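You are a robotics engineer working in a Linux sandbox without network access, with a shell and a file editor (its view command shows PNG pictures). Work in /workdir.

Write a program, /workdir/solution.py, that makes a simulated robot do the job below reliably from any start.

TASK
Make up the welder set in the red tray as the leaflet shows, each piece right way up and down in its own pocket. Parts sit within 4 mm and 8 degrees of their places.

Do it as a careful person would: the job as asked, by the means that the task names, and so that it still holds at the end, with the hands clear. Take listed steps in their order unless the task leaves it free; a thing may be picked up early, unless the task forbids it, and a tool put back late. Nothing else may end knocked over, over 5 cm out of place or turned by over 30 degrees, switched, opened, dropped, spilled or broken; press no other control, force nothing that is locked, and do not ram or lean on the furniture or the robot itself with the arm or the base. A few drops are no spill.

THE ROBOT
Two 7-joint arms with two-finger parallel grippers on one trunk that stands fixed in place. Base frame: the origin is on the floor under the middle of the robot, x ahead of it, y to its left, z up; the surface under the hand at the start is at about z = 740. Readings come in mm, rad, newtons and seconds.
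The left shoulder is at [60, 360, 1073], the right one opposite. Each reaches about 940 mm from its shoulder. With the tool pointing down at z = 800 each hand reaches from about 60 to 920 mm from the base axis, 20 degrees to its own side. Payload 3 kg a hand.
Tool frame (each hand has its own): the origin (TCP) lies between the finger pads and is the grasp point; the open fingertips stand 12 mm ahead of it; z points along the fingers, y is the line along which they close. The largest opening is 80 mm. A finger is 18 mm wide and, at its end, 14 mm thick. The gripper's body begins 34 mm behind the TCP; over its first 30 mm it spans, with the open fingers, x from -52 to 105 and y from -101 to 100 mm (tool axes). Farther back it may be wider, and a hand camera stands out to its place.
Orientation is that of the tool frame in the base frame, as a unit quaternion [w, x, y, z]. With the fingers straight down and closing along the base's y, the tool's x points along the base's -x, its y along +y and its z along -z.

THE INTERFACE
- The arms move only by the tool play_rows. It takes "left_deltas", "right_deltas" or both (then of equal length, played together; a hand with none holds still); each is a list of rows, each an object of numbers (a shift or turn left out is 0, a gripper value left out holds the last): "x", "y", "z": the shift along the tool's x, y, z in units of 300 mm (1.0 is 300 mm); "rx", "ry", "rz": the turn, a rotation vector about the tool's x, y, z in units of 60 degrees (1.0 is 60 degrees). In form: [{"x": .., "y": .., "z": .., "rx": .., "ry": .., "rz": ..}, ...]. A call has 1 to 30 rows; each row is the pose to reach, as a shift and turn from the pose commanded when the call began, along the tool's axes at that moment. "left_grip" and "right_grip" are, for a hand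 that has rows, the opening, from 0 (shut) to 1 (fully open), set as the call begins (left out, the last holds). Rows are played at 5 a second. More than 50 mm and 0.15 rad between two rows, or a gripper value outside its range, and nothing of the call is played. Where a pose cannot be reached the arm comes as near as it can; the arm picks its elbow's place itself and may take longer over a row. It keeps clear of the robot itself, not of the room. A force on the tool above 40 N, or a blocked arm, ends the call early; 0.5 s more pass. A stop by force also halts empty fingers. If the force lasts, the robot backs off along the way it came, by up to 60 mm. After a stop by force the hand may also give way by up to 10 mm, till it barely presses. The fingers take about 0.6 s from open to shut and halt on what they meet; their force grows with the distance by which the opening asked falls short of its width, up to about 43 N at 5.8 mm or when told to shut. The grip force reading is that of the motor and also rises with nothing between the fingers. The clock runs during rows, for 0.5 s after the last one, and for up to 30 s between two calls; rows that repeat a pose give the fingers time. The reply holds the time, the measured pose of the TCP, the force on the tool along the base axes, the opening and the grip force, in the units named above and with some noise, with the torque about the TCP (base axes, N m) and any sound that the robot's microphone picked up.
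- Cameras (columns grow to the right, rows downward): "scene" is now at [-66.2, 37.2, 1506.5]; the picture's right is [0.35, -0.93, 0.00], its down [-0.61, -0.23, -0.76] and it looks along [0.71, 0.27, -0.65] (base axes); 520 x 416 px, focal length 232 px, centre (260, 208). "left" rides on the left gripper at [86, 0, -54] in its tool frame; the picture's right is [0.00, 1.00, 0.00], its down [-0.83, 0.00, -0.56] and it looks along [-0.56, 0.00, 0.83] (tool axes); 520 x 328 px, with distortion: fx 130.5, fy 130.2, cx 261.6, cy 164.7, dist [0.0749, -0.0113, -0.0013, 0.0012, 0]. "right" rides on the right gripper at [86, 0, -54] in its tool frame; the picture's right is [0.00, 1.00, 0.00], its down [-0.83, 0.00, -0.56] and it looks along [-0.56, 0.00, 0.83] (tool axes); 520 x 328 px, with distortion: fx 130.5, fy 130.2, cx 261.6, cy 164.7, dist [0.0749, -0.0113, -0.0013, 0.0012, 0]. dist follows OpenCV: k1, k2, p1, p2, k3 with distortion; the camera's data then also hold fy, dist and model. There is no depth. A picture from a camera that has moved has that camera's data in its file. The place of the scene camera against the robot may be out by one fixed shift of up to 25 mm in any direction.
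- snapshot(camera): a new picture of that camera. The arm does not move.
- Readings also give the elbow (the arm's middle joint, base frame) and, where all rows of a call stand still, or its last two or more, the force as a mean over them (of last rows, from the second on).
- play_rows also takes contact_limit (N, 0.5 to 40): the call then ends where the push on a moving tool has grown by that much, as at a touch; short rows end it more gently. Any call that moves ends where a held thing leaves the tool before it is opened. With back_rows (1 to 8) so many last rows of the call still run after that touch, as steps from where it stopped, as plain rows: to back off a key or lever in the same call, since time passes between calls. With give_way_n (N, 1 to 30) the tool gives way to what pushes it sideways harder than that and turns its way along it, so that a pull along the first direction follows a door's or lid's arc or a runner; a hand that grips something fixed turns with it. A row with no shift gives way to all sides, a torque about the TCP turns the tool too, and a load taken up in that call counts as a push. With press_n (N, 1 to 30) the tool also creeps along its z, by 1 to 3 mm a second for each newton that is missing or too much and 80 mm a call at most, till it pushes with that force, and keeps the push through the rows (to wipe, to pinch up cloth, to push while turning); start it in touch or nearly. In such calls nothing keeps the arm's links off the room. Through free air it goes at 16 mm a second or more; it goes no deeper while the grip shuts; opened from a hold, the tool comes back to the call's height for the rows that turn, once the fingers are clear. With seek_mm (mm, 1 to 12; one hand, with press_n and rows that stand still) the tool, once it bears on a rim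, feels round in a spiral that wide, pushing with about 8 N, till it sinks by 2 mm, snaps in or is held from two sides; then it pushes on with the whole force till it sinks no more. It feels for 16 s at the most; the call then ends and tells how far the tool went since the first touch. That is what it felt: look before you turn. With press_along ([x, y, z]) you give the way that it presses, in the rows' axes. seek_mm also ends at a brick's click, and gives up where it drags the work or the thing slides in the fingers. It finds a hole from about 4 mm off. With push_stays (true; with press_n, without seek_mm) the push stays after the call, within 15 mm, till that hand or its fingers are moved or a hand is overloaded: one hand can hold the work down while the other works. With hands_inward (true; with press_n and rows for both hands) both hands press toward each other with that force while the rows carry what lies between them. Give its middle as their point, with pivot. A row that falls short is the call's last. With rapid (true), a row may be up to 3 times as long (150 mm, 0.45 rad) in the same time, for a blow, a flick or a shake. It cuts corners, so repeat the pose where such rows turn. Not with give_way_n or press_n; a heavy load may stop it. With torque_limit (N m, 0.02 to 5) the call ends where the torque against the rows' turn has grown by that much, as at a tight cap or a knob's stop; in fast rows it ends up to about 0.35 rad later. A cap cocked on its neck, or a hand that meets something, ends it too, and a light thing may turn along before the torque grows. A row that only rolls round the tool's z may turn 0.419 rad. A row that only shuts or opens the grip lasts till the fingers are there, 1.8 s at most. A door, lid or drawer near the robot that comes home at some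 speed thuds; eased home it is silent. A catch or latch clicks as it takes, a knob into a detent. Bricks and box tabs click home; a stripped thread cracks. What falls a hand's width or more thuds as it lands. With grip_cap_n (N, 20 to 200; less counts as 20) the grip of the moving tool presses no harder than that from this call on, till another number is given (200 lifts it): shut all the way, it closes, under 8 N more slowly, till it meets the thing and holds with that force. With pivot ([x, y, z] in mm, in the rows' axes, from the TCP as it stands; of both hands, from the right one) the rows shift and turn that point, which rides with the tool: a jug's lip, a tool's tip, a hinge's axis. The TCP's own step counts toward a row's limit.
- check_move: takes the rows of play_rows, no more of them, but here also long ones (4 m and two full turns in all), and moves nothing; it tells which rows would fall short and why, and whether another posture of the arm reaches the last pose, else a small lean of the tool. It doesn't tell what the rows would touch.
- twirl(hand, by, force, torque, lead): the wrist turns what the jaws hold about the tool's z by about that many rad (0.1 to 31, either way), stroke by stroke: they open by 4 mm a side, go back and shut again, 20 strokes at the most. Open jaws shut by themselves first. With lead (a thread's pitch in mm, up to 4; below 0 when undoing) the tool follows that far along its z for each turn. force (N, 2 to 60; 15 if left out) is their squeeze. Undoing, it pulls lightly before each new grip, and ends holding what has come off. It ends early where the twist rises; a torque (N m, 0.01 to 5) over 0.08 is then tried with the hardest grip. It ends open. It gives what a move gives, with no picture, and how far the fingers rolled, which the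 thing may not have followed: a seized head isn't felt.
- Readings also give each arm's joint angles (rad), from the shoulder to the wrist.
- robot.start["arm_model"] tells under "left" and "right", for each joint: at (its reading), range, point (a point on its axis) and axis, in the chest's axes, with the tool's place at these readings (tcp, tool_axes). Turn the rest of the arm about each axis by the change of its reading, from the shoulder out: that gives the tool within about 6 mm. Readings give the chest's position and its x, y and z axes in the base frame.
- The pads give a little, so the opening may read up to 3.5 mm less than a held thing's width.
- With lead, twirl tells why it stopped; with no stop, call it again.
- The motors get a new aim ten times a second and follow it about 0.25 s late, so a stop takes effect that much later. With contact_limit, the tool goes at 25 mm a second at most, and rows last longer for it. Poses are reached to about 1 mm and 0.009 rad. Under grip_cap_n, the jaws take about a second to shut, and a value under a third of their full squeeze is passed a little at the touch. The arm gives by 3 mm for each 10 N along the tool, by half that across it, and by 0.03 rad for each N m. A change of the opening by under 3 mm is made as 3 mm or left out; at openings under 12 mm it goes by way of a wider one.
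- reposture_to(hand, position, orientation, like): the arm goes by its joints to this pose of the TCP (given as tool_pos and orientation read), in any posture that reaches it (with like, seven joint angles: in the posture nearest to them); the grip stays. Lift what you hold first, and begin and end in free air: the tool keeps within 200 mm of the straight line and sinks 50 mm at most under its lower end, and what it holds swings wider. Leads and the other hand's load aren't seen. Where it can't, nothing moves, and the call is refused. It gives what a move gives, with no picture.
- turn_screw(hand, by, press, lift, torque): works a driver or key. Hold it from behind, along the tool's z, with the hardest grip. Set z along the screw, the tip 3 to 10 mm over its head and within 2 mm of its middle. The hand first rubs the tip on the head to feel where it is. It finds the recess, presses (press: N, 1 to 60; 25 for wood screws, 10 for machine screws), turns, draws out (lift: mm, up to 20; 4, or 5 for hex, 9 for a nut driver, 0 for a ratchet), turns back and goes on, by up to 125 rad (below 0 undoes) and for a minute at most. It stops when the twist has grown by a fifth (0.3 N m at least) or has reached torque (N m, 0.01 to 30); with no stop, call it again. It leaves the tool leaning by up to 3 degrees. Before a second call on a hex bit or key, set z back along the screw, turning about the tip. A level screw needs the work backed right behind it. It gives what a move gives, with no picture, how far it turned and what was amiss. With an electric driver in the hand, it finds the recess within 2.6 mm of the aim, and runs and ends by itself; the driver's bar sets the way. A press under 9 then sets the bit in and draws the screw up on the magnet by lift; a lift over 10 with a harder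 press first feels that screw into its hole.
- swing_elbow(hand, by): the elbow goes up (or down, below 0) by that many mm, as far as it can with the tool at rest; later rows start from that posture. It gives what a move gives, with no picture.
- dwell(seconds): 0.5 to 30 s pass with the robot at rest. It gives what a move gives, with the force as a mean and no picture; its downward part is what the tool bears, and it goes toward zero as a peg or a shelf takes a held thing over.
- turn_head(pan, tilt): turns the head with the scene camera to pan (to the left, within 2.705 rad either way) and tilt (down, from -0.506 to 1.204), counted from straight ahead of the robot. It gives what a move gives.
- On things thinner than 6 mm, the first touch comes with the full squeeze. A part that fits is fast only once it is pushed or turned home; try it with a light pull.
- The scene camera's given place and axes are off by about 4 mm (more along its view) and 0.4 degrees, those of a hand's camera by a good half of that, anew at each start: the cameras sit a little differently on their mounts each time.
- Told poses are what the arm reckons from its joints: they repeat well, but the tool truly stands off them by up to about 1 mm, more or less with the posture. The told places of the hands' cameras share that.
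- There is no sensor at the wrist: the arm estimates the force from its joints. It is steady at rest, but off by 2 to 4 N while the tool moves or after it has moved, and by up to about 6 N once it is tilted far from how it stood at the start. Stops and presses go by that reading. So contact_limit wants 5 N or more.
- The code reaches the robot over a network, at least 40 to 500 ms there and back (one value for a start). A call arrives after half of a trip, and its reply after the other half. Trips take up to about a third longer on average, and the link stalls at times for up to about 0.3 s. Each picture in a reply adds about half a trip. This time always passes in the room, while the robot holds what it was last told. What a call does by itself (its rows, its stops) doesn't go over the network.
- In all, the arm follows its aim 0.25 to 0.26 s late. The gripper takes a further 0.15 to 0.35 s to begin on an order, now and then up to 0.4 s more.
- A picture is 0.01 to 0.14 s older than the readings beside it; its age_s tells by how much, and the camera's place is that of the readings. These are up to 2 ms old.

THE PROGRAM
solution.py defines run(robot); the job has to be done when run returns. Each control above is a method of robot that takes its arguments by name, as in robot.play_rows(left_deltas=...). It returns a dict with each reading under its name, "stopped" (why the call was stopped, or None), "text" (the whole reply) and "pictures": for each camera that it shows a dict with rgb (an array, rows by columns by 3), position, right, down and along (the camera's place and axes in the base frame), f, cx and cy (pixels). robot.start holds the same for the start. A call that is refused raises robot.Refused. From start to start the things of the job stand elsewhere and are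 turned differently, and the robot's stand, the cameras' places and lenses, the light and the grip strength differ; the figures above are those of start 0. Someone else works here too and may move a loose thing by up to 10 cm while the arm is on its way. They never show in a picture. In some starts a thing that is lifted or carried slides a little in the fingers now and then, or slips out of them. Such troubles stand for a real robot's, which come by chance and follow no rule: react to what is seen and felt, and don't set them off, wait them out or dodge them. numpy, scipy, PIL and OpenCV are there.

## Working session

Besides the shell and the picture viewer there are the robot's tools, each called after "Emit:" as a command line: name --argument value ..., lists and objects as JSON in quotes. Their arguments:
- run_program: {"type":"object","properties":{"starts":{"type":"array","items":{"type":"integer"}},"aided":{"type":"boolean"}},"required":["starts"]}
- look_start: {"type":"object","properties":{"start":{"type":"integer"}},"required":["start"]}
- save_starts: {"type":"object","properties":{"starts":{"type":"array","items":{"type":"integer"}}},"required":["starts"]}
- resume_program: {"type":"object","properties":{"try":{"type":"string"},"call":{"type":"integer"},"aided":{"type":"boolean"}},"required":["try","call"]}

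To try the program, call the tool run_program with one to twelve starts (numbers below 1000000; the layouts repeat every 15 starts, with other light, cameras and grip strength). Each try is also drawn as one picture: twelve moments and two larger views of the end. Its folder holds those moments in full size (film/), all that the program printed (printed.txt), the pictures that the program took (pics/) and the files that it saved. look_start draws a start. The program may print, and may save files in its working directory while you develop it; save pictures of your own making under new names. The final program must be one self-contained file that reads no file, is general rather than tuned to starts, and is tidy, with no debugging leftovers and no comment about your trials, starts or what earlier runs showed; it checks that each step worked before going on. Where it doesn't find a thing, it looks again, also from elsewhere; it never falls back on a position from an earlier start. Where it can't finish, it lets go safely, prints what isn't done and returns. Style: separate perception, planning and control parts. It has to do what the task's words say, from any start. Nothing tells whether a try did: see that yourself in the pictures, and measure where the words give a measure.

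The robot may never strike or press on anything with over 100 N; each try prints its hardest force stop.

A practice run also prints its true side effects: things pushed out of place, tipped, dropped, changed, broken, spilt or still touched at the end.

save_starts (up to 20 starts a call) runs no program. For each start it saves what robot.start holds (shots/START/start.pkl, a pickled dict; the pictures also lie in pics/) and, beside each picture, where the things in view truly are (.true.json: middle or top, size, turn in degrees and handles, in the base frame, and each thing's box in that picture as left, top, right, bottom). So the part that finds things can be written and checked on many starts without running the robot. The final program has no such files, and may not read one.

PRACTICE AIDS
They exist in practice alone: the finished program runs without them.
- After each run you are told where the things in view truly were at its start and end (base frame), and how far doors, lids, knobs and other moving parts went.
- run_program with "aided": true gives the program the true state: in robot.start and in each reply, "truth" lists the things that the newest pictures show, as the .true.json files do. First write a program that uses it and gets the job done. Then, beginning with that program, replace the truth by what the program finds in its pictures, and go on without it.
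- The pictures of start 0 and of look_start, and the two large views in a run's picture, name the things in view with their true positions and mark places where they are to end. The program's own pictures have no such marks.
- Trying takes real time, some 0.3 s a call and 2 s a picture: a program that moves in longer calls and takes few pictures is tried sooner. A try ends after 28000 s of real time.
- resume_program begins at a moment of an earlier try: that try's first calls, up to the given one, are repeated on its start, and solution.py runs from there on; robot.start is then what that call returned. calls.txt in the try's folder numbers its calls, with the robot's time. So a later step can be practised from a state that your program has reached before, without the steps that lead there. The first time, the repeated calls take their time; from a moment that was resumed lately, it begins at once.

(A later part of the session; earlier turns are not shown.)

```bash
cd /workdir; ls; cat dev/build.sh; wc -l src/*.py dev/hook.py
```

```text
__pycache__
dev
pics
runs
shots
solution.py
src
start0
v
#!/bin/bash
# dev/build.sh [extra files]: solution.py = all of src + extras (dev/hook.py for logging)
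cd /workdir; cat src/*.py "$@" > solution.py; python3 -m py_compile solution.py && wc -l solution.py
  105 src/00_geometry.py
  171 src/10_set.py
  282 src/20_view.py
  262 src/25_find.py
   39 src/27_check.py
  322 src/30_plan.py
  131 src/40_control.py
  272 src/50_job.py
   70 dev/hook.py
 1654 total
```

```bash
cd /workdir; cat src/00_geometry.py src/10_set.py
```

```text
"""Makes up the welder set in its moulded tray, in the leaflet's order.

The left arm does the work, guided by its hand camera; the right arm stands aside.
Lengths are in mm, angles in rad, and poses are 4 x 4 matrices in the base frame.

Parts of this file: geometry, the set, perception, planning, control, the job.
"""

from dataclasses import dataclass
from functools import cached_property, lru_cache
from itertools import product

import cv2
import numpy as np
from scipy import ndimage
from scipy.optimize import linear_sum_assignment
from scipy.spatial import ConvexHull
from scipy.spatial.transform import Rotation

# ======================================================================================
# Geometry
# ======================================================================================

DEG = np.pi / 180
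TABLE_Z = 740.0


def shift(x=0.0, y=0.0, z=0.0):
    pose = np.eye(4)
    pose[:3, 3] = x, y, z
    return pose


def turn(x=0.0, y=0.0, z=0.0):
    """The turn by a rotation vector."""
    pose = np.eye(4)
    pose[:3, :3] = cv2.Rodrigues(np.array([x, y, z], float))[0]
    return pose


def step(twist):
    """The pose given by three shifts and a rotation vector."""
    return shift(*twist[:3]) @ turn(*twist[3:])


def twist_of(pose):
    return np.r_[pose[:3, 3], Rotation.from_matrix(pose[:3, :3]).as_rotvec()]


def inverse(pose):
    return np.linalg.inv(pose)


def apply(pose, points):
    return np.asarray(points, float) @ pose[:3, :3].T + pose[:3, 3]


def on_table(x, y, yaw=0.0):
    return shift(x, y, TABLE_Z) @ turn(z=yaw)


def yaw_of(pose):
    return np.arctan2(pose[1, 0], pose[0, 0])


def tilt_of(pose):
    return np.arccos(np.clip(pose[2, 2], -1, 1))


def wrap(angle):
    return (angle + np.pi) % (2 * np.pi) - np.pi


def distance(a, b):
    return np.linalg.norm(a[:3, 3] - b[:3, 3])


def angle_between(a, b):
    return np.linalg.norm(twist_of(inverse(a) @ b)[3:])


def circle(radius, z, x=0.0, y=0.0, corners=32):
    angles = (np.arange(corners) + 0.5) * 2 * np.pi / corners
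    return np.c_[x + radius * np.cos(angles), y + radius * np.sin(angles), np.full(corners, z)]


def lathe(*profile):
    """The corners of a convex turned body from its (radius, z) pairs."""
    return np.vstack([circle(radius, z) for radius, z in profile])


def box(xs, ys, zs):
    return np.array(list(product(xs, ys, zs)), float)


def pierce(body, origins, directions):
    """How far along each ray it enters a convex body; infinite where it passes by."""
    planes = np.unique(ConvexHull(body).equations.round(6), axis=0)
    rates = directions @ planes[:, :3].T
    rates = np.where(abs(rates) < 1e-9, 1e-9, rates)
    crossings = -(origins @ planes[:, :3].T + planes[:, 3]) / rates
    entry = np.where(rates < 0, crossings, -np.inf).max(axis=1)
    return np.where(entry <= np.where(rates > 0, crossings, np.inf).min(axis=1), entry, np.inf)


# ======================================================================================
# The set: shapes of the tray, the pieces and the leaflet, and what goes where
# ======================================================================================

# Mixes of the white-balanced red, green and blue that rise on leaving a colour.
CONTRAST = {
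    "dark": (1.0, 0.0, 0.0),
    "hole": (0.0, 1.0, 0.0),
    "red": (-1.0, 1.0, 0.0),
    "green": (1.0, -1.0, 0.0),
    "blue": (1.0, 0.0, -1.0),
    "yellow": (0.0, -1.0, 1.0),
    "light": (0.0, 0.0, -1.0),
    "paper": (1.5, 0.0, -1.5),
}


@dataclass(eq=False)
class Outline:
    """Convex bodies of one colour whose common silhouette shows as an edge.

    A mark is flat, faces along `facing` and shows from that side only.
    """
    colour: str
    bodies: list
    facing: tuple = None


@dataclass(eq=False)
class Shape:
    """A rigid thing, its origin under its middle. The first outline is the main one."""
    outlines: list
    others: tuple = ()              # bodies that are not looked for
    period: float = 2 * np.pi       # the turn after which it looks the same; 0 if it is round

    @property
    def bodies(self):
        solid = [outline for outline in self.outlines if outline.facing is None]
        return [body for outline in solid for body in outline.bodies] + list(self.others)

    def bodies_at(self, pose):
        return [apply(pose, body) for body in self.bodies]


@dataclass(eq=False)
class Piece:
    name: str
    kind: str
    shape: Shape
    pocket: tuple       # its middle, in the tray's frame
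    depth: float        # of the pocket
    width: float        # between the fingers, which close along its x
    grip: tuple         # the point between the pads
    bite: float         # how far the fingertips reach beyond that point
    top: float          # height of the faces that the pads hold
    leeway: float = 0   # how far along its y the grip may be moved

    @cached_property
    def corners(self):
        return np.vstack(self.shape.bodies)

    @cached_property
    def middle(self):
        return np.array([0, 0, self.shape.outlines[0].bodies[-1][:, 2].max() / 2])

    @cached_property
    def radius(self):
        return np.hypot(*self.corners.T[:2]).max()


UP = (0.0, 0.0, 1.0)
TRAY_TOP = 24.0
DIE_SIZES = {20: (-134, 28), 25: (-80, 30), 32: (-18, 33), 40: (52, 36)}


def socket_die(size):
    x, height = DIE_SIZES[size]
    radius = size / 2 + 6
    cup = lathe((radius - 0.4, 0), (radius, height - 1), (radius - 1, height))
    shape = Shape([Outline("dark", [cup]), Outline("dark", [circle(size / 2 + 1, height)], UP)],
                  period=0)
    return Piece(f"{size} mm socket die", "die", shape, (x, -27), 12, 2 * radius, (0, 0, 23), 8,
                 height)


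def spigot_die(size):
    x, height = DIE_SIZES[size]
    radius, height = size / 2, height + 2
    flange = lathe((radius + 3, 0.3), (radius + 3, 8))
    plug = lathe((radius, 8), (radius - 0.4, height - 1), (radius - 1.2, height))
    shape = Shape([Outline("dark", [flange, plug]), Outline("dark", [circle(6.7, height)], UP)],
                  period=0)
    return Piece(f"{size} mm spigot die", "die", shape, (x, -87), 10, size, (0, 0, 22), 8, height)


def tape_measure():
    case = lathe((24.7, 0), (26, 2), (26, 20), (25.3, 22))
    shape = Shape([Outline("blue", [case]), Outline("light", [circle(10.3, 22)], UP)], period=0)
    return Piece("tape measure", "tape", shape, (-108, 28), 10, 52, (0, 0, 18), 7, 21)


def wax_marker():
    section = circle(8 / np.cos(np.pi / 8), 0, corners=8)

    def length(*profile):
        return np.array([(x * scale, y, z * scale + 8) for x, z, _ in section
                         for y, scale in profile])

    ends = [length((end * 9.3, 1), (end * 47.3, 1), (end * 49, 0.8)) for end in (-1, 1)]
    shape = Shape([Outline("yellow", ends)], (length((-8, 0.9), (8, 0.9)),), np.pi)
    return Piece("wax marker", "marker", shape, (149, -62), 8, 16, (0, 0, 10), 4.5, 11.3, 30)


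def welder_stand():
    horns = [np.array([(side * x, end * y, z) for y in (45.5, 48)
                       for x, z in ((5.6, 22), (19.7, 22), (19.6, 38), (14.2, 38))])
             for side, end in product((-1, 1), repeat=2)]
    trough = box((-19.8, 19.8), (-48, 48), (0, 22.4))
    shape = Shape([Outline("dark", [trough] + horns)], period=np.pi)
    return Piece("welder stand", "stand", shape, (112, -62), 14, 40, (0, 0, 22), 7, 22, 28)


def pipe_welder():
    housing = np.array([(x, y, z) for z in (0.3, 42)
                        for x, y in ((-52.6, -45.7), (-5.5, -46.6), (-5.5, 51.9), (-52.6, 49.5))])
    foot = box((-55.7, -46.5), (-51.9, 0.4), (0.3, 42))
    handle = np.array([(x, y + 24.8, z + 21)
                       for radius, x in ((17.3, -6), (17.3, 108), (13.8, 116.4), (7.8, 120.4))
                       for y, z, _ in circle(radius, 0, corners=16)])
    blade = np.array([(x, 24.6 + side * y, z) for z in (12, 30) for side in (-1, 1)
                      for x, y in ((-144.6, 10), (-142.6, 14.6), (-138, 16.5), (-73, 18.4))])
    screws = [circle(3.7, 42, x, y, 12) for x, y in ((-26, 46.1), (-40.2, -39.9), (-11.2, -40.8))]
    bores = [circle(4, 30, x, 24.6, 12) for x in (-128.8, -102.9)]
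    dial = circle(11.6, 43.1, -25.7, -3.6)
    knob = box((-29.5, -22), (-14, 7), (43, 56))
    collar = box((-73, -52), (3, 46), (3, 39))
    grille = box((-61, -55), (-50, 0), (0, 39))
    cord = box((8, 135), (-47, -12), (0, 25))
    lead = box((121, 144.5), (-30, 29), (10, 26))
    shape = Shape([Outline("green", [housing, foot, handle]), Outline("light", [blade]),
                   Outline("hole", screws + bores + [dial], UP)],
                  (knob, collar, grille, cord, lead))
    return Piece("pipe welder", "welder", shape, (0.7, 59.1), 16, 58.5, (-34, -13, 37.5), 8, 42)


PIECES = ([socket_die(size) for size in DIE_SIZES] + [spigot_die(size) for size in DIE_SIZES]
          + [tape_measure(), wax_marker(), welder_stand(), pipe_welder()])


def moulded_tray():
    slab = np.vstack([circle(6, z, x, y, 12)
                      for x, y, z in product((-159, 159), (-119, 119), (0, TRAY_TOP))])
    wells = [circle(np.hypot(*piece.shape.bodies[0].T[:2]).max() + 0.8, TRAY_TOP, *piece.pocket)
             for piece in PIECES if piece.kind in ("die", "tape")]
    slots = [box(xs, ys, (TRAY_TOP,)) for xs, ys in (
        ((91.2, 132.8), (-110.7, -13.3)), ((139.9, 158.1), (-111.9, -12.1)),
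        ((-145.0, -60.0), (64.4, 103.6)), ((-74.5, -2.9), (57.7, 112.0)),
        ((-66.5, -2.9), (6.2, 70.0)), ((-10.0, 146.4), (10.6, 103.2)))]
    return Shape([Outline("red", [slab]), Outline("dark", wells + slots, UP)])


TRAY = moulded_tray()
LEAFLET = Shape([Outline("paper", [np.array([(x, y, z) for x in (-210, 210)
                                             for y, z in ((-96, 0), (57, 265), (96, 0))])])])


def seat(piece, tray):
    """The pose of a piece that is down in its pocket."""
    return tray @ shift(*piece.pocket, TRAY_TOP - piece.depth)
```

```bash
cd /workdir; cat src/20_view.py src/25_find.py
```

```text
# ======================================================================================
# Perception, 1: pictures, and fitting a shape's edges to them
# ======================================================================================

COLOURS = ("paper", "table", "red", "green", "blue", "yellow", "dark")


class Camera:
    """What is learnt about the hand camera while the program runs."""

    def __init__(self):
        self.correction = np.eye(4)     # from its told pose to its true one
        self.slack = 6.0                # how far that may still be out
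        self.table_colour = np.ones(3)


@lru_cache(maxsize=2)
def pixel_rays(rows, columns, focal, centre, distortion):
    """The direction in the camera's axes along which each pixel looks."""
    pixels = np.mgrid[:columns, :rows].T.reshape(-1, 1, 2).astype(float)
    matrix = np.array([(focal[0], 0, centre[0]), (0, focal[1], centre[1]), (0, 0, 1)])
    flat = cv2.undistortPoints(pixels, matrix, np.array(distortion)).reshape(rows, columns, 2)
    return np.dstack([flat, np.ones((rows, columns))]).astype(np.float32)


class View:
    """One picture of the hand camera, with the pose and opening of the hand."""

    def __init__(self, picture, camera, tool, opening):
        self.camera, self.tool, self.opening = camera, tool, opening
        self.rgb = cv2.GaussianBlur(np.asarray(picture["rgb"], np.float32), (0, 0), 0.6)
        self.focal = (picture["f"], picture.get("fy", picture["f"]))
        self.centre = (picture["cx"] - 0.5, picture["cy"] - 0.5)
        self.distortion = tuple(picture.get("dist", np.zeros(5)))
        self.told = shift(*picture["position"])
        axes = np.array([picture[axis] for axis in ("right", "down", "along")], float).T
        self.told[:3, :3] = Rotation.from_matrix(axes).as_matrix()

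    @property
    def pose(self):
        return self.told @ self.camera.correction

    @cached_property
    def clear(self):
        """The pixels that are off the picture's border and do not show the gripper."""
        mount = inverse(self.tool) @ self.pose
        rays = pixel_rays(*self.rgb.shape[:2], self.focal, self.centre, self.distortion)
        rays = rays @ mount[:3, :3].T
        slopes = rays[..., 1:] / np.minimum(rays[..., :1], -1e-3)
        margin = 1.5 + self.camera.slack
        hidden = np.zeros(rays.shape[:2], bool)
        for x in (9.0, 3.0, -3.0, -9.0):
            y, z = np.moveaxis(mount[1:3, 3] + slopes * (x - mount[0, 3]), -1, 0)
            outward = abs(y) - self.opening / 2
            thickness = 14 + 12 * np.clip((-z - 4) / 17, 0, 1)
            hidden |= (z < 11 + margin) & (outward > -margin) & (outward < thickness + margin)
            hidden |= z < -32 + margin
        return np.pad(~hidden[4:-4, 4:-4], 4)

    @cached_property
    def labels(self):
        """For each pixel the number of its colour in COLOURS, or -1 where it is not clear."""
        red, green, blue = np.moveaxis((self.rgb + 2) / self.camera.table_colour, -1, 0)
        tests = {
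            "red": red > 1.6 * green,
            "green": (green > 1.8 * red) & (green > 1.2 * blue),
            "blue": (blue > 2.4 * red) & (blue > 0.5),
            "yellow": (green > 1.7 * blue) & (green > 0.5),
            "dark": (green < 0.33) | ((green < 0.85) & (blue > 1.17 * red)),
            "table": (abs(np.log(blue / red) - 0.02) < 0.24) & (abs(np.log(green / red)) < 0.16),
        }
        labels = np.select(list(tests.values()), [COLOURS.index(name) for name in tests], 0)
        return np.where(self.clear, labels, -1).astype(np.int8)

    @cached_property
    def bare(self):
        """The pixels that surely show the table."""
        return ndimage.binary_erosion(self.labels == COLOURS.index("table"), np.ones((3, 3)))

    def forget_masks(self):
        for name in ("clear", "labels", "bare"):
            self.__dict__.pop(name, None)

    def project(self, points):
        """Pixels of points; those far outside the lens's field land outside the picture."""
        local = apply(inverse(self.pose), points)
        x, y = (local[:, :2] / np.maximum(local[:, 2:], 1e-3)).T
        k1, k2, p1, p2, k3 = self.distortion
        r2 = np.minimum(x * x + y * y, 5.0)
        gain = 1 + r2 * (k1 + r2 * (k2 + r2 * k3))
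        bent = np.c_[x * gain + 2 * p1 * x * y + p2 * (r2 + 2 * x * x),
                     y * gain + 2 * p2 * x * y + p1 * (r2 + 2 * y * y)]
        return np.where(r2[:, None] < 5.0, bent * self.focal + self.centre, -1e3)

    def read(self, image, points):
        """An image's values at the pixels nearest to points."""
        last = np.array(image.shape[1::-1]) - 1
        columns, rows = np.clip(self.project(points) + 0.5, 0, last).astype(int).T
        return image[rows, columns]

    def colours(self, pixels):
        """White-balanced colours at pixels; the table is about (1, 1, 1)."""
        rows, columns = pixels[..., 1], pixels[..., 0]
        planes = [ndimage.map_coordinates(self.rgb[..., k], [rows, columns], order=1,
                                          mode="nearest") for k in range(3)]
        return np.stack(planes, -1) / self.camera.table_colour

    def sees(self, points, covers=(), backdrops=True):
        """Which points are in the picture, clear of the gripper and of the given bodies.

        Bodies behind the points count too, unless `backdrops` is false.
        """
        seen = self.read(self.clear, points)
        for body in covers:
            if seen.any() and bounds_meet(self, points, body):
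                hidden = self.overlaps(points, body, 1.5)
                seen &= ~(hidden & (backdrops | (self.ranges(points) > self.ranges(body).min())))
        return seen

    def ranges(self, points):
        return np.linalg.norm(points - self.pose[:3, 3], axis=1)

    def flatten(self, points):
        """Central projection onto a level plane, where silhouettes are easy to find."""
        rays = points - self.pose[:3, 3]
        drop = np.maximum(-rays[:, 2:], 5.0)
        return rays[:, :2] / drop, drop[:, 0]

    def silhouette(self, body):
        """Indices of a convex body's corners along its silhouette, anticlockwise from above."""
        return cv2.convexHull(self.flatten(body)[0].astype(np.float32), returnPoints=False)[:, 0]

    def overlaps(self, points, body, margin):
        """Which points lie within the margin of a convex body's silhouette."""
        corners = self.flatten(body)[0][self.silhouette(body)]
        sides = np.roll(corners, -1, axis=0) - corners
        normals = sides[:, ::-1] * (1, -1) / (np.linalg.norm(sides, axis=1)[:, None] + 1e-12)
        flat, drop = self.flatten(points)
        beyond = flat @ normals.T - np.sum(corners * normals, axis=1)
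        return beyond.max(axis=1, initial=-np.inf) * drop < margin


@dataclass
class Edges:
    """Edge measurements along a shape's outline."""
    points: np.ndarray      # on the shape
    slopes: np.ndarray      # pixels that the edge moves outward for each mm a point moves
    misses: np.ndarray      # pixels that the picture's edge lies further out
    found: np.ndarray       # whether the picture has an edge there at all


def outline_points(view, outline, pose):
    """Points along an outline's silhouette, and the direction it runs in at each."""
    bodies = [apply(pose, body) for body in outline.bodies]
    eye = view.pose[:3, 3]
    points, tangents = [], []
    for body in bodies:
        corners = body[view.silhouette(body)]
        sides = np.roll(corners, -1, axis=0) - corners
        marks = np.r_[0, np.cumsum(np.linalg.norm(np.cross(sides, eye - corners), axis=1)
                                   / np.sum((eye - corners) ** 2, axis=1))] * view.focal[0]
        count = int(np.clip(marks[-1] / 2.0, 10, 250))
        places = (np.arange(count) + 0.5) * marks[-1] / count
        side = np.searchsorted(marks, places) - 1
        share = (places - marks[side]) / (marks[side + 1] - marks[side])
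        along = corners[side] + sides[side] * share[:, None]
        keep = np.ones(count, bool)
        for other in bodies:
            if other is not body and bounds_meet(view, body, other):
                keep &= ~view.overlaps(along, other, 0.5)
        if outline.facing is not None:
            sight = eye - along
            keep &= sight @ (pose[:3, :3] @ outline.facing) > 0.3 * np.linalg.norm(sight, axis=1)
        points.append(along[keep])
        tangents.append(sides[side][keep])
    tangents = np.vstack(tangents)
    return np.vstack(points), tangents / np.linalg.norm(tangents, axis=1)[:, None]


def bounds_meet(view, a, b):
    a, b = view.flatten(a)[0], view.flatten(b)[0]
    return np.all(a.min(axis=0) <= b.max(axis=0)) and np.all(b.min(axis=0) <= a.max(axis=0))


def measure_edges(view, shape, pose, reach, covers=(), floor=-np.inf):
    """Looks for each outline of a shape within `reach` pixels of where the pose puts it."""
    places = np.arange(-reach - 0.5, reach + 0.51, 0.5)
    offsets = places[1:-1]
    parts = []
    for outline in shape.outlines:
        points, tangents = outline_points(view, outline, pose)
        seen = view.sees(points, covers, outline.facing is None) & (points[:, 2] > floor)
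        for body in shape.others:
            seen[seen] = ~view.overlaps(points[seen], apply(pose, body), 0.0)
        points, tangents = points[seen], tangents[seen]
        pixels = view.project(points)
        jacobian = np.stack([view.project(points + 0.01 * axis) - pixels
                             for axis in np.eye(3)], axis=2) / 0.01
        along = np.einsum("nij,nj->ni", jacobian, tangents)
        normals = along[:, ::-1] * (-1, 1) / (np.linalg.norm(along, axis=1)[:, None] + 1e-12)
        profiles = view.colours(pixels[:, None] + normals[:, None] * places[:, None])
        profiles = profiles @ CONTRAST[outline.colour]
        rise = profiles[:, 2:] - profiles[:, :-2]
        peaks = (rise[:, 1:-1] >= rise[:, :-2]) & (rise[:, 1:-1] > rise[:, 2:])
        merit = peaks * rise[:, 1:-1] * np.exp(-0.5 * (offsets[1:-1] / reach) ** 2)
        best = merit.argmax(axis=1) + 1
        before, peak, after = (rise[np.arange(len(best)), best + k] for k in (-1, 0, 1))
        fine = np.clip(0.25 * (after - before) / np.maximum(2 * peak - before - after, 1e-6),
                       -0.25, 0.25)
        parts.append((points, np.einsum("ni,nij->nj", normals, jacobian), offsets[best] + fine,
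                      merit.max(axis=1) > 0.035))
    return Edges(*(np.concatenate(column) for column in zip(*parts)))


def edge_equations(edges, frame):
    """How each edge moves when its point moves by a twist in the axes of a frame."""
    levers = edges.points - frame[:3, 3]
    return np.c_[edges.slopes @ frame[:3, :3], np.cross(levers, edges.slopes) @ frame[:3, :3]]


def solve_robustly(equations, misses, spread, offset, scale):
    """The step that best closes the misses, with outliers played down and a prior."""
    change = np.zeros(len(spread))
    prior = 1 / np.maximum(spread, 1e-7) ** 2
    for _ in range(5):
        weights = 1 / (1 + ((misses - equations @ change) / scale) ** 2)
        weighted = equations.T * weights
        change = np.linalg.solve(weighted @ equations + np.diag(prior),
                                 weighted @ misses - prior * offset)
    return change


@dataclass
class Fit:
    pose: np.ndarray
    score: float        # the share of the outline in view that has an edge right on it
    count: int          # of outline points in view


LYING_FLAT = np.array([30, 30, 0, 0, 0, 0.5])


def fit_shape(shape, views, pose, spread=LYING_FLAT, reach=6.0, frame=None, covers=(),
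              floor=-np.inf):
    """Moves a shape, by twists in the axes of `frame`, until its edges meet the pictures'.

    `spread` tells how far each of the six may go; the frame is level and at the shape
    unless given.
    """
    frame = shift(*pose[:3, 3]) if frame is None else frame
    twist, fitted = np.zeros(6), pose
    for span in np.geomspace(reach, 2.0, 3).round().tolist() + [2.0, 2.0]:
        edges = [measure_edges(view, shape, fitted, span, covers, floor) for view in views]
        moved = shift(*frame[:3, :3] @ twist[:3]) @ frame
        equations = np.vstack([edge_equations(e, moved)[e.found] for e in edges])
        misses = np.concatenate([e.misses[e.found] for e in edges])
        change = solve_robustly(equations, misses, spread, twist, span / 5)
        twist += change
        fitted = frame @ step(twist) @ inverse(frame) @ pose
    count = sum(len(e.found) for e in edges)
    score = np.sum(np.exp(-0.5 * ((misses - equations @ change) / 0.6) ** 2)) / max(count, 1)
    return Fit(fitted, score, count)


def calibrate(camera, views, tray, covers=()):
    """Finds the camera's true place on the hand from views of the tray; gives the tray's pose."""
    spread = np.array([5, 5, 5, 0.01, 0.01, 0.01, 30, 30, 1.0, 0, 0, 0.5])
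    for span in (5.0, 3.0, 2.0, 2.0):
        edges = [measure_edges(view, TRAY, tray, span, covers) for view in views]
        equations = np.vstack([np.c_[-edge_equations(e, view.pose), edge_equations(e, tray)][e.found]
                               for e, view in zip(edges, views)])
        misses = np.concatenate([e.misses[e.found] for e in edges])
        offset = np.r_[twist_of(camera.correction), 0, 0, tray[2, 3] - TABLE_Z, 0, 0, 0]
        change = solve_robustly(equations, misses, spread, offset, span / 5)
        camera.correction = camera.correction @ step(change[:6])
        tray = tray @ step(change[6:])
    camera.slack = 1.0
    for view in views:
        view.forget_masks()
    return tray


# ======================================================================================
# Perception, 2: finding things, and mapping what else stands on the table
# ======================================================================================

CELL = 3.0
GRID_ORIGIN = np.array([150.0, -330.0])
GRID_SHAPE = (300, 490)
GRID = GRID_ORIGIN + CELL * np.stack(np.indices(GRID_SHAPE), -1)
TALLEST = 280.0


def cells_of(points):
    """Indices into the table's grid."""
    cells = np.clip((points[:, :2] - GRID_ORIGIN) / CELL + 0.5, 0, np.array(GRID_SHAPE) - 1)
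    return tuple(cells.astype(int).T)


def footprint(bodies, origin=GRID_ORIGIN, size=GRID_SHAPE):
    """The cells under convex bodies."""
    mask = np.zeros(size, np.uint8)
    for body in bodies:
        corners = ((body[:, :2] - origin) / CELL * 16)[:, ::-1].round().astype(np.int32)
        cv2.fillConvexPoly(mask, cv2.convexHull(corners), 1, shift=4)
    return mask > 0


def widen(mask, by):
    return cv2.distanceTransform(np.uint8(~mask), cv2.DIST_L2, 5) * CELL <= by


def table_colour(views):
    """The commonest colour in front of the arm."""
    points = np.array([(x, y, TABLE_Z) for x in range(300, 760, 10) for y in range(0, 900, 10)])
    return np.median(np.vstack([view.read(view.rgb, points[view.sees(points)])
                                for view in views]), axis=0)


def evidence(views, colour, z):
    """For each cell, how well the views agree (up to 1) that there is this colour at height z.

    It is negative where they see through to the table or the tray.
    """
    points = np.c_[GRID.reshape(-1, 2), np.full(GRID[..., 0].size, z)]
    labels = np.array([view.read(view.labels, points) for view in views])
    wanted = labels == COLOURS.index(colour)
    through = labels == COLOURS.index("table")
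    if colour not in ("red", "paper"):
        through |= labels == COLOURS.index("red")
    votes = (wanted.sum(0) - 1.5 * through.sum(0)) / np.maximum((labels >= 0).sum(0), 1)
    return np.clip(votes, -0.5, 1).reshape(GRID_SHAPE).astype(np.float32)


def candidates(shape, votes, rest, count):
    """The poses at which a shape's footprint best matches the evidence, best first.

    `rest` gives the shape's height and the way up that it lies.
    """
    bodies = [apply(rest, body) for body in shape.outlines[0].bodies]
    radius = np.hypot(*np.vstack(bodies).T[:2]).max()
    half = int(radius / CELL) + 6
    period = shape.period if abs(rest[2, 2]) > 0.9 else 2 * np.pi
    peaks = []
    for yaw in np.linspace(0, period, int(period * radius / 9) + 1, endpoint=False):
        inside = footprint([apply(turn(z=yaw), body) for body in bodies], -half * CELL,
                           (2 * half + 1,) * 2)
        ring = widen(inside, 13) & ~widen(inside, 3)
        match = (cv2.filter2D(votes, -1, np.float32(inside / inside.sum()))
                 - cv2.filter2D(votes.clip(0), -1, np.float32(ring / ring.sum())))
        match = cv2.GaussianBlur(match, (0, 0), 1.0)
        tops = np.argwhere((match == cv2.dilate(match, np.ones((7, 7)))) & (match > 0.1))
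        peaks += [(match[i, j], shift(*GRID[i, j]) @ turn(z=yaw) @ rest) for i, j in tops]
    poses = []
    for _, pose in sorted(peaks, key=lambda peak: -peak[0]):
        if all(distance(pose, other) > max(radius / 2, 24) or angle_between(pose, other) > 0.7
               for other in poses):
            poses.append(pose)
            if len(poses) == count:
                break
    return poses


def nearest_views(views, pose, count=4):
    point = pose[None, :3, 3]
    showing = [view for view in views if view.sees(point)[0]] or views
    return sorted(showing, key=lambda view: distance(view.pose, pose))[:count]


class World:
    """What is known about the table and the things on it."""

    def __init__(self):
        self.tray = None
        self.leaflet = None
        self.loose = {}         # the pose of each piece that is found but not in its pocket
        self.lost = {}          # where each piece that has gone astray was last
        self.seated = []
        self.clutter = np.zeros(GRID_SHAPE, np.float32)     # heights of all else
        self.front_edge = GRID_ORIGIN[0]

    @property
    def table(self):
        return self.tray[2, 3]

    def enter(self, piece, pose):
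        self.lost.pop(piece, None)
        self.loose[piece] = pose
        self.clutter[widen(footprint(piece.shape.bodies_at(pose)), 15)] = 0

    def lose(self, piece, near):
        self.loose.pop(piece, None)
        self.seated = [other for other in self.seated if other is not piece]
        self.lost[piece] = np.array(near[:3])

    def tick_off(self, piece):
        self.loose.pop(piece, None)
        self.lost.pop(piece, None)
        self.seated.append(piece)

    def bodies(self, but=None):
        """Those of the leaflet and of the pieces, but for one."""
        poses = {piece: seat(piece, self.tray) for piece in self.seated} | self.loose
        bodies = [] if self.leaflet is None else LEAFLET.bodies_at(self.leaflet)
        return bodies + [body for piece, pose in poses.items() if piece is not but
                         for body in piece.shape.bodies_at(pose)]


def find_tray(views, table):
    poses = candidates(TRAY, evidence(views, "red", table + 20), shift(z=table), 4)
    fits = [fit_shape(TRAY, nearest_views(views, pose, 6), pose) for pose in poses]
    fits = [fit for fit in fits if fit.score > 0.2]
    return max(fits, key=lambda fit: fit.score).pose if fits else None


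def find_leaflet(views, tray):
    """The leaflet stands behind the tray and faces the robot."""
    votes = evidence(views, "paper", TABLE_Z + 12)
    votes[np.linalg.norm(GRID - tray[:2, 3], axis=-1) > 560] = -0.5
    poses = candidates(LEAFLET, votes, shift(z=tray[2, 3]), 6)
    poses = [pose if pose[:2, 1] @ pose[:2, 3] > 0 else pose @ turn(z=np.pi) for pose in poses]
    fits = [fit_shape(LEAFLET, nearest_views(views, pose, 6), pose, reach=8) for pose in poses]
    fits = [fit for fit in fits if fit.score > 0.25 and fit.count > 200]
    return max(fits, key=lambda fit: fit.score).pose if fits else None


TUMBLED = np.array([30, 30, 8, 0.3, 0.3, 0.5])


def rests(piece, tumbled):
    """The ways in which a piece may lie on a level face."""
    turns = [np.eye(4)]
    if tumbled and piece.kind != "marker":
        turns += [turn(y=np.pi / 2), turn(y=np.pi)]
    return [shift(*-apply(way, piece.middle)[:2], -apply(way, piece.corners)[:, 2].min()) @ way
            for way in turns]


def levelled(piece, pose, table):
    """The pose without its tilt if the piece stands flat, and on the table if it is near it."""
    if piece.kind == "marker" or not piece.shape.period:
        axis = pose[:3, 1] if piece.kind == "marker" else np.cross(UP, pose[:3, 2])
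        pose = spun(piece, pose, axis)
    if tilt_of(pose) > max(2.5 / piece.radius, 2 * DEG):
        return pose
    x, y, z = apply(pose, piece.middle) - piece.middle
    return shift(x, y, table if z < table + 4 else z) @ turn(z=yaw_of(pose))


def spun(piece, pose, axis):
    """The pose, turned about the piece's own axis of symmetry so that its y is along `axis`."""
    if np.linalg.norm(axis) < 1e-6:
        return pose
    y = axis / np.linalg.norm(axis)
    z = pose[:3, 2] if piece.kind != "marker" else UP - y * y[2]
    z = z / np.linalg.norm(z)
    result = shift(*apply(pose, piece.middle))
    result[:3, :3] = np.c_[np.cross(y, z), y, z]
    return result @ shift(*-piece.middle)


def sightings(world, views, pieces, tumbled):
    """For each of some pieces of one kind, its fits wherever something might be that piece."""
    covers = world.bodies()
    tray = footprint(TRAY.bodies_at(world.tray))
    levels = {world.table: ~tray}
    if tumbled:
        levels = {world.table: ~tray | widen(~tray, 9), world.table + TRAY_TOP: widen(tray, 9)}
    height = np.mean([piece.middle[2] for piece in pieces])
    fits = {piece: [] for piece in pieces}
    for level, region in levels.items():
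        votes = evidence(views, pieces[0].shape.outlines[0].colour, level + height)
        surrounded = ~widen(~widen(votes < -0.4, 75), 72)
        votes[~region | ~surrounded | footprint(covers)] = -0.5
        for piece in pieces:
            for way, rest in enumerate(rests(piece, tumbled)):
                for pose in candidates(piece.shape, votes, shift(z=level) @ rest, 2 * len(pieces) + 3):
                    fit = fit_shape(piece.shape, nearest_views(views, pose), pose,
                                    TUMBLED if tumbled else LYING_FLAT,
                                    frame=shift(*apply(pose, piece.middle)), covers=covers,
                                    floor=level - 1 if level > world.table else -np.inf)
                    fit.score *= min(1, fit.count / 40) * (0.85 if way else 1)
                    fits[piece].append(fit)
    return fits


def find_pieces(world, views, pieces, tumbled=False):
    """Enters those of the pieces that the views show; each thing seen is one piece at most."""
    for kind in ("welder", "tape", "marker", "stand", "die"):
        group = [piece for piece in pieces if piece.kind == kind and piece not in world.loose]
        if not group:
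            continue
        spots, best = [], {}
        for row, (piece, fits) in enumerate(sightings(world, views, group, tumbled).items()):
            for fit in sorted(fits, key=lambda fit: -fit.score):
                middle = apply(fit.pose, piece.middle)
                if all(np.linalg.norm(middle - spot) > 22 for spot in spots):
                    spots.append(middle)
                column = np.linalg.norm(np.array(spots) - middle, axis=1).argmin()
                best.setdefault((row, column), fit)
        scores = np.zeros((len(group), len(spots)))
        for index, fit in best.items():
            scores[index] = max(fit.score - 0.42, 0)
        for row, column in zip(*linear_sum_assignment(-scores)):
            if scores[row, column] > 0:
                world.enter(group[row], levelled(group[row], best[row, column].pose, world.table))


def shadow(view, points, z):
    """Where the lines of sight through points meet the level z."""
    eye = view.pose[:3, 3]
    return eye[:2] + view.flatten(points)[0] * (eye[2] - z)


def map_clutter(world, views):
    """Enters the heights at which no view sees through, away from the known things.

    Such a place counts if it is joined to the table or hides bare table from two views.
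    """
    def solid(cells, height):
        points = np.c_[GRID[cells], np.full(cells.sum(), world.table + height)]
        found = cells.copy()
        found[cells] = ~np.any([view.read(view.bare, points) for view in views], axis=0)
        return found

    known = world.bodies() + TRAY.bodies_at(world.tray)
    unknown = ~widen(footprint(known), 15)
    standing = solid(unknown, 3)
    in_sight = [~widen(footprint([shadow(view, body, world.table) for body in known]) | standing, 9)
                for view in views]
    heights = np.zeros(GRID_SHAPE, np.float32)
    for height in np.r_[3:40:4, 40:TALLEST:12]:
        cells = solid(unknown if height < 70 else standing, height)
        standing &= cells
        points = np.c_[GRID[cells], np.full(cells.sum(), world.table + height)]
        witnesses = np.sum([view.sees(points) & bare[cells_of(shadow(view, points, world.table))]
                            for view, bare in zip(views, in_sight)], axis=0)
        cells[cells] = witnesses >= 2
        heights[cells | standing] = height + (4 if height < 40 else 12)
    edge = np.argmax((heights == 0).mean(axis=1) > 0.4)
    heights[:edge + 8] = 0
    world.clutter, world.front_edge = ndimage.grey_opening(heights, (2, 2)), GRID[edge, 0, 0]
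```

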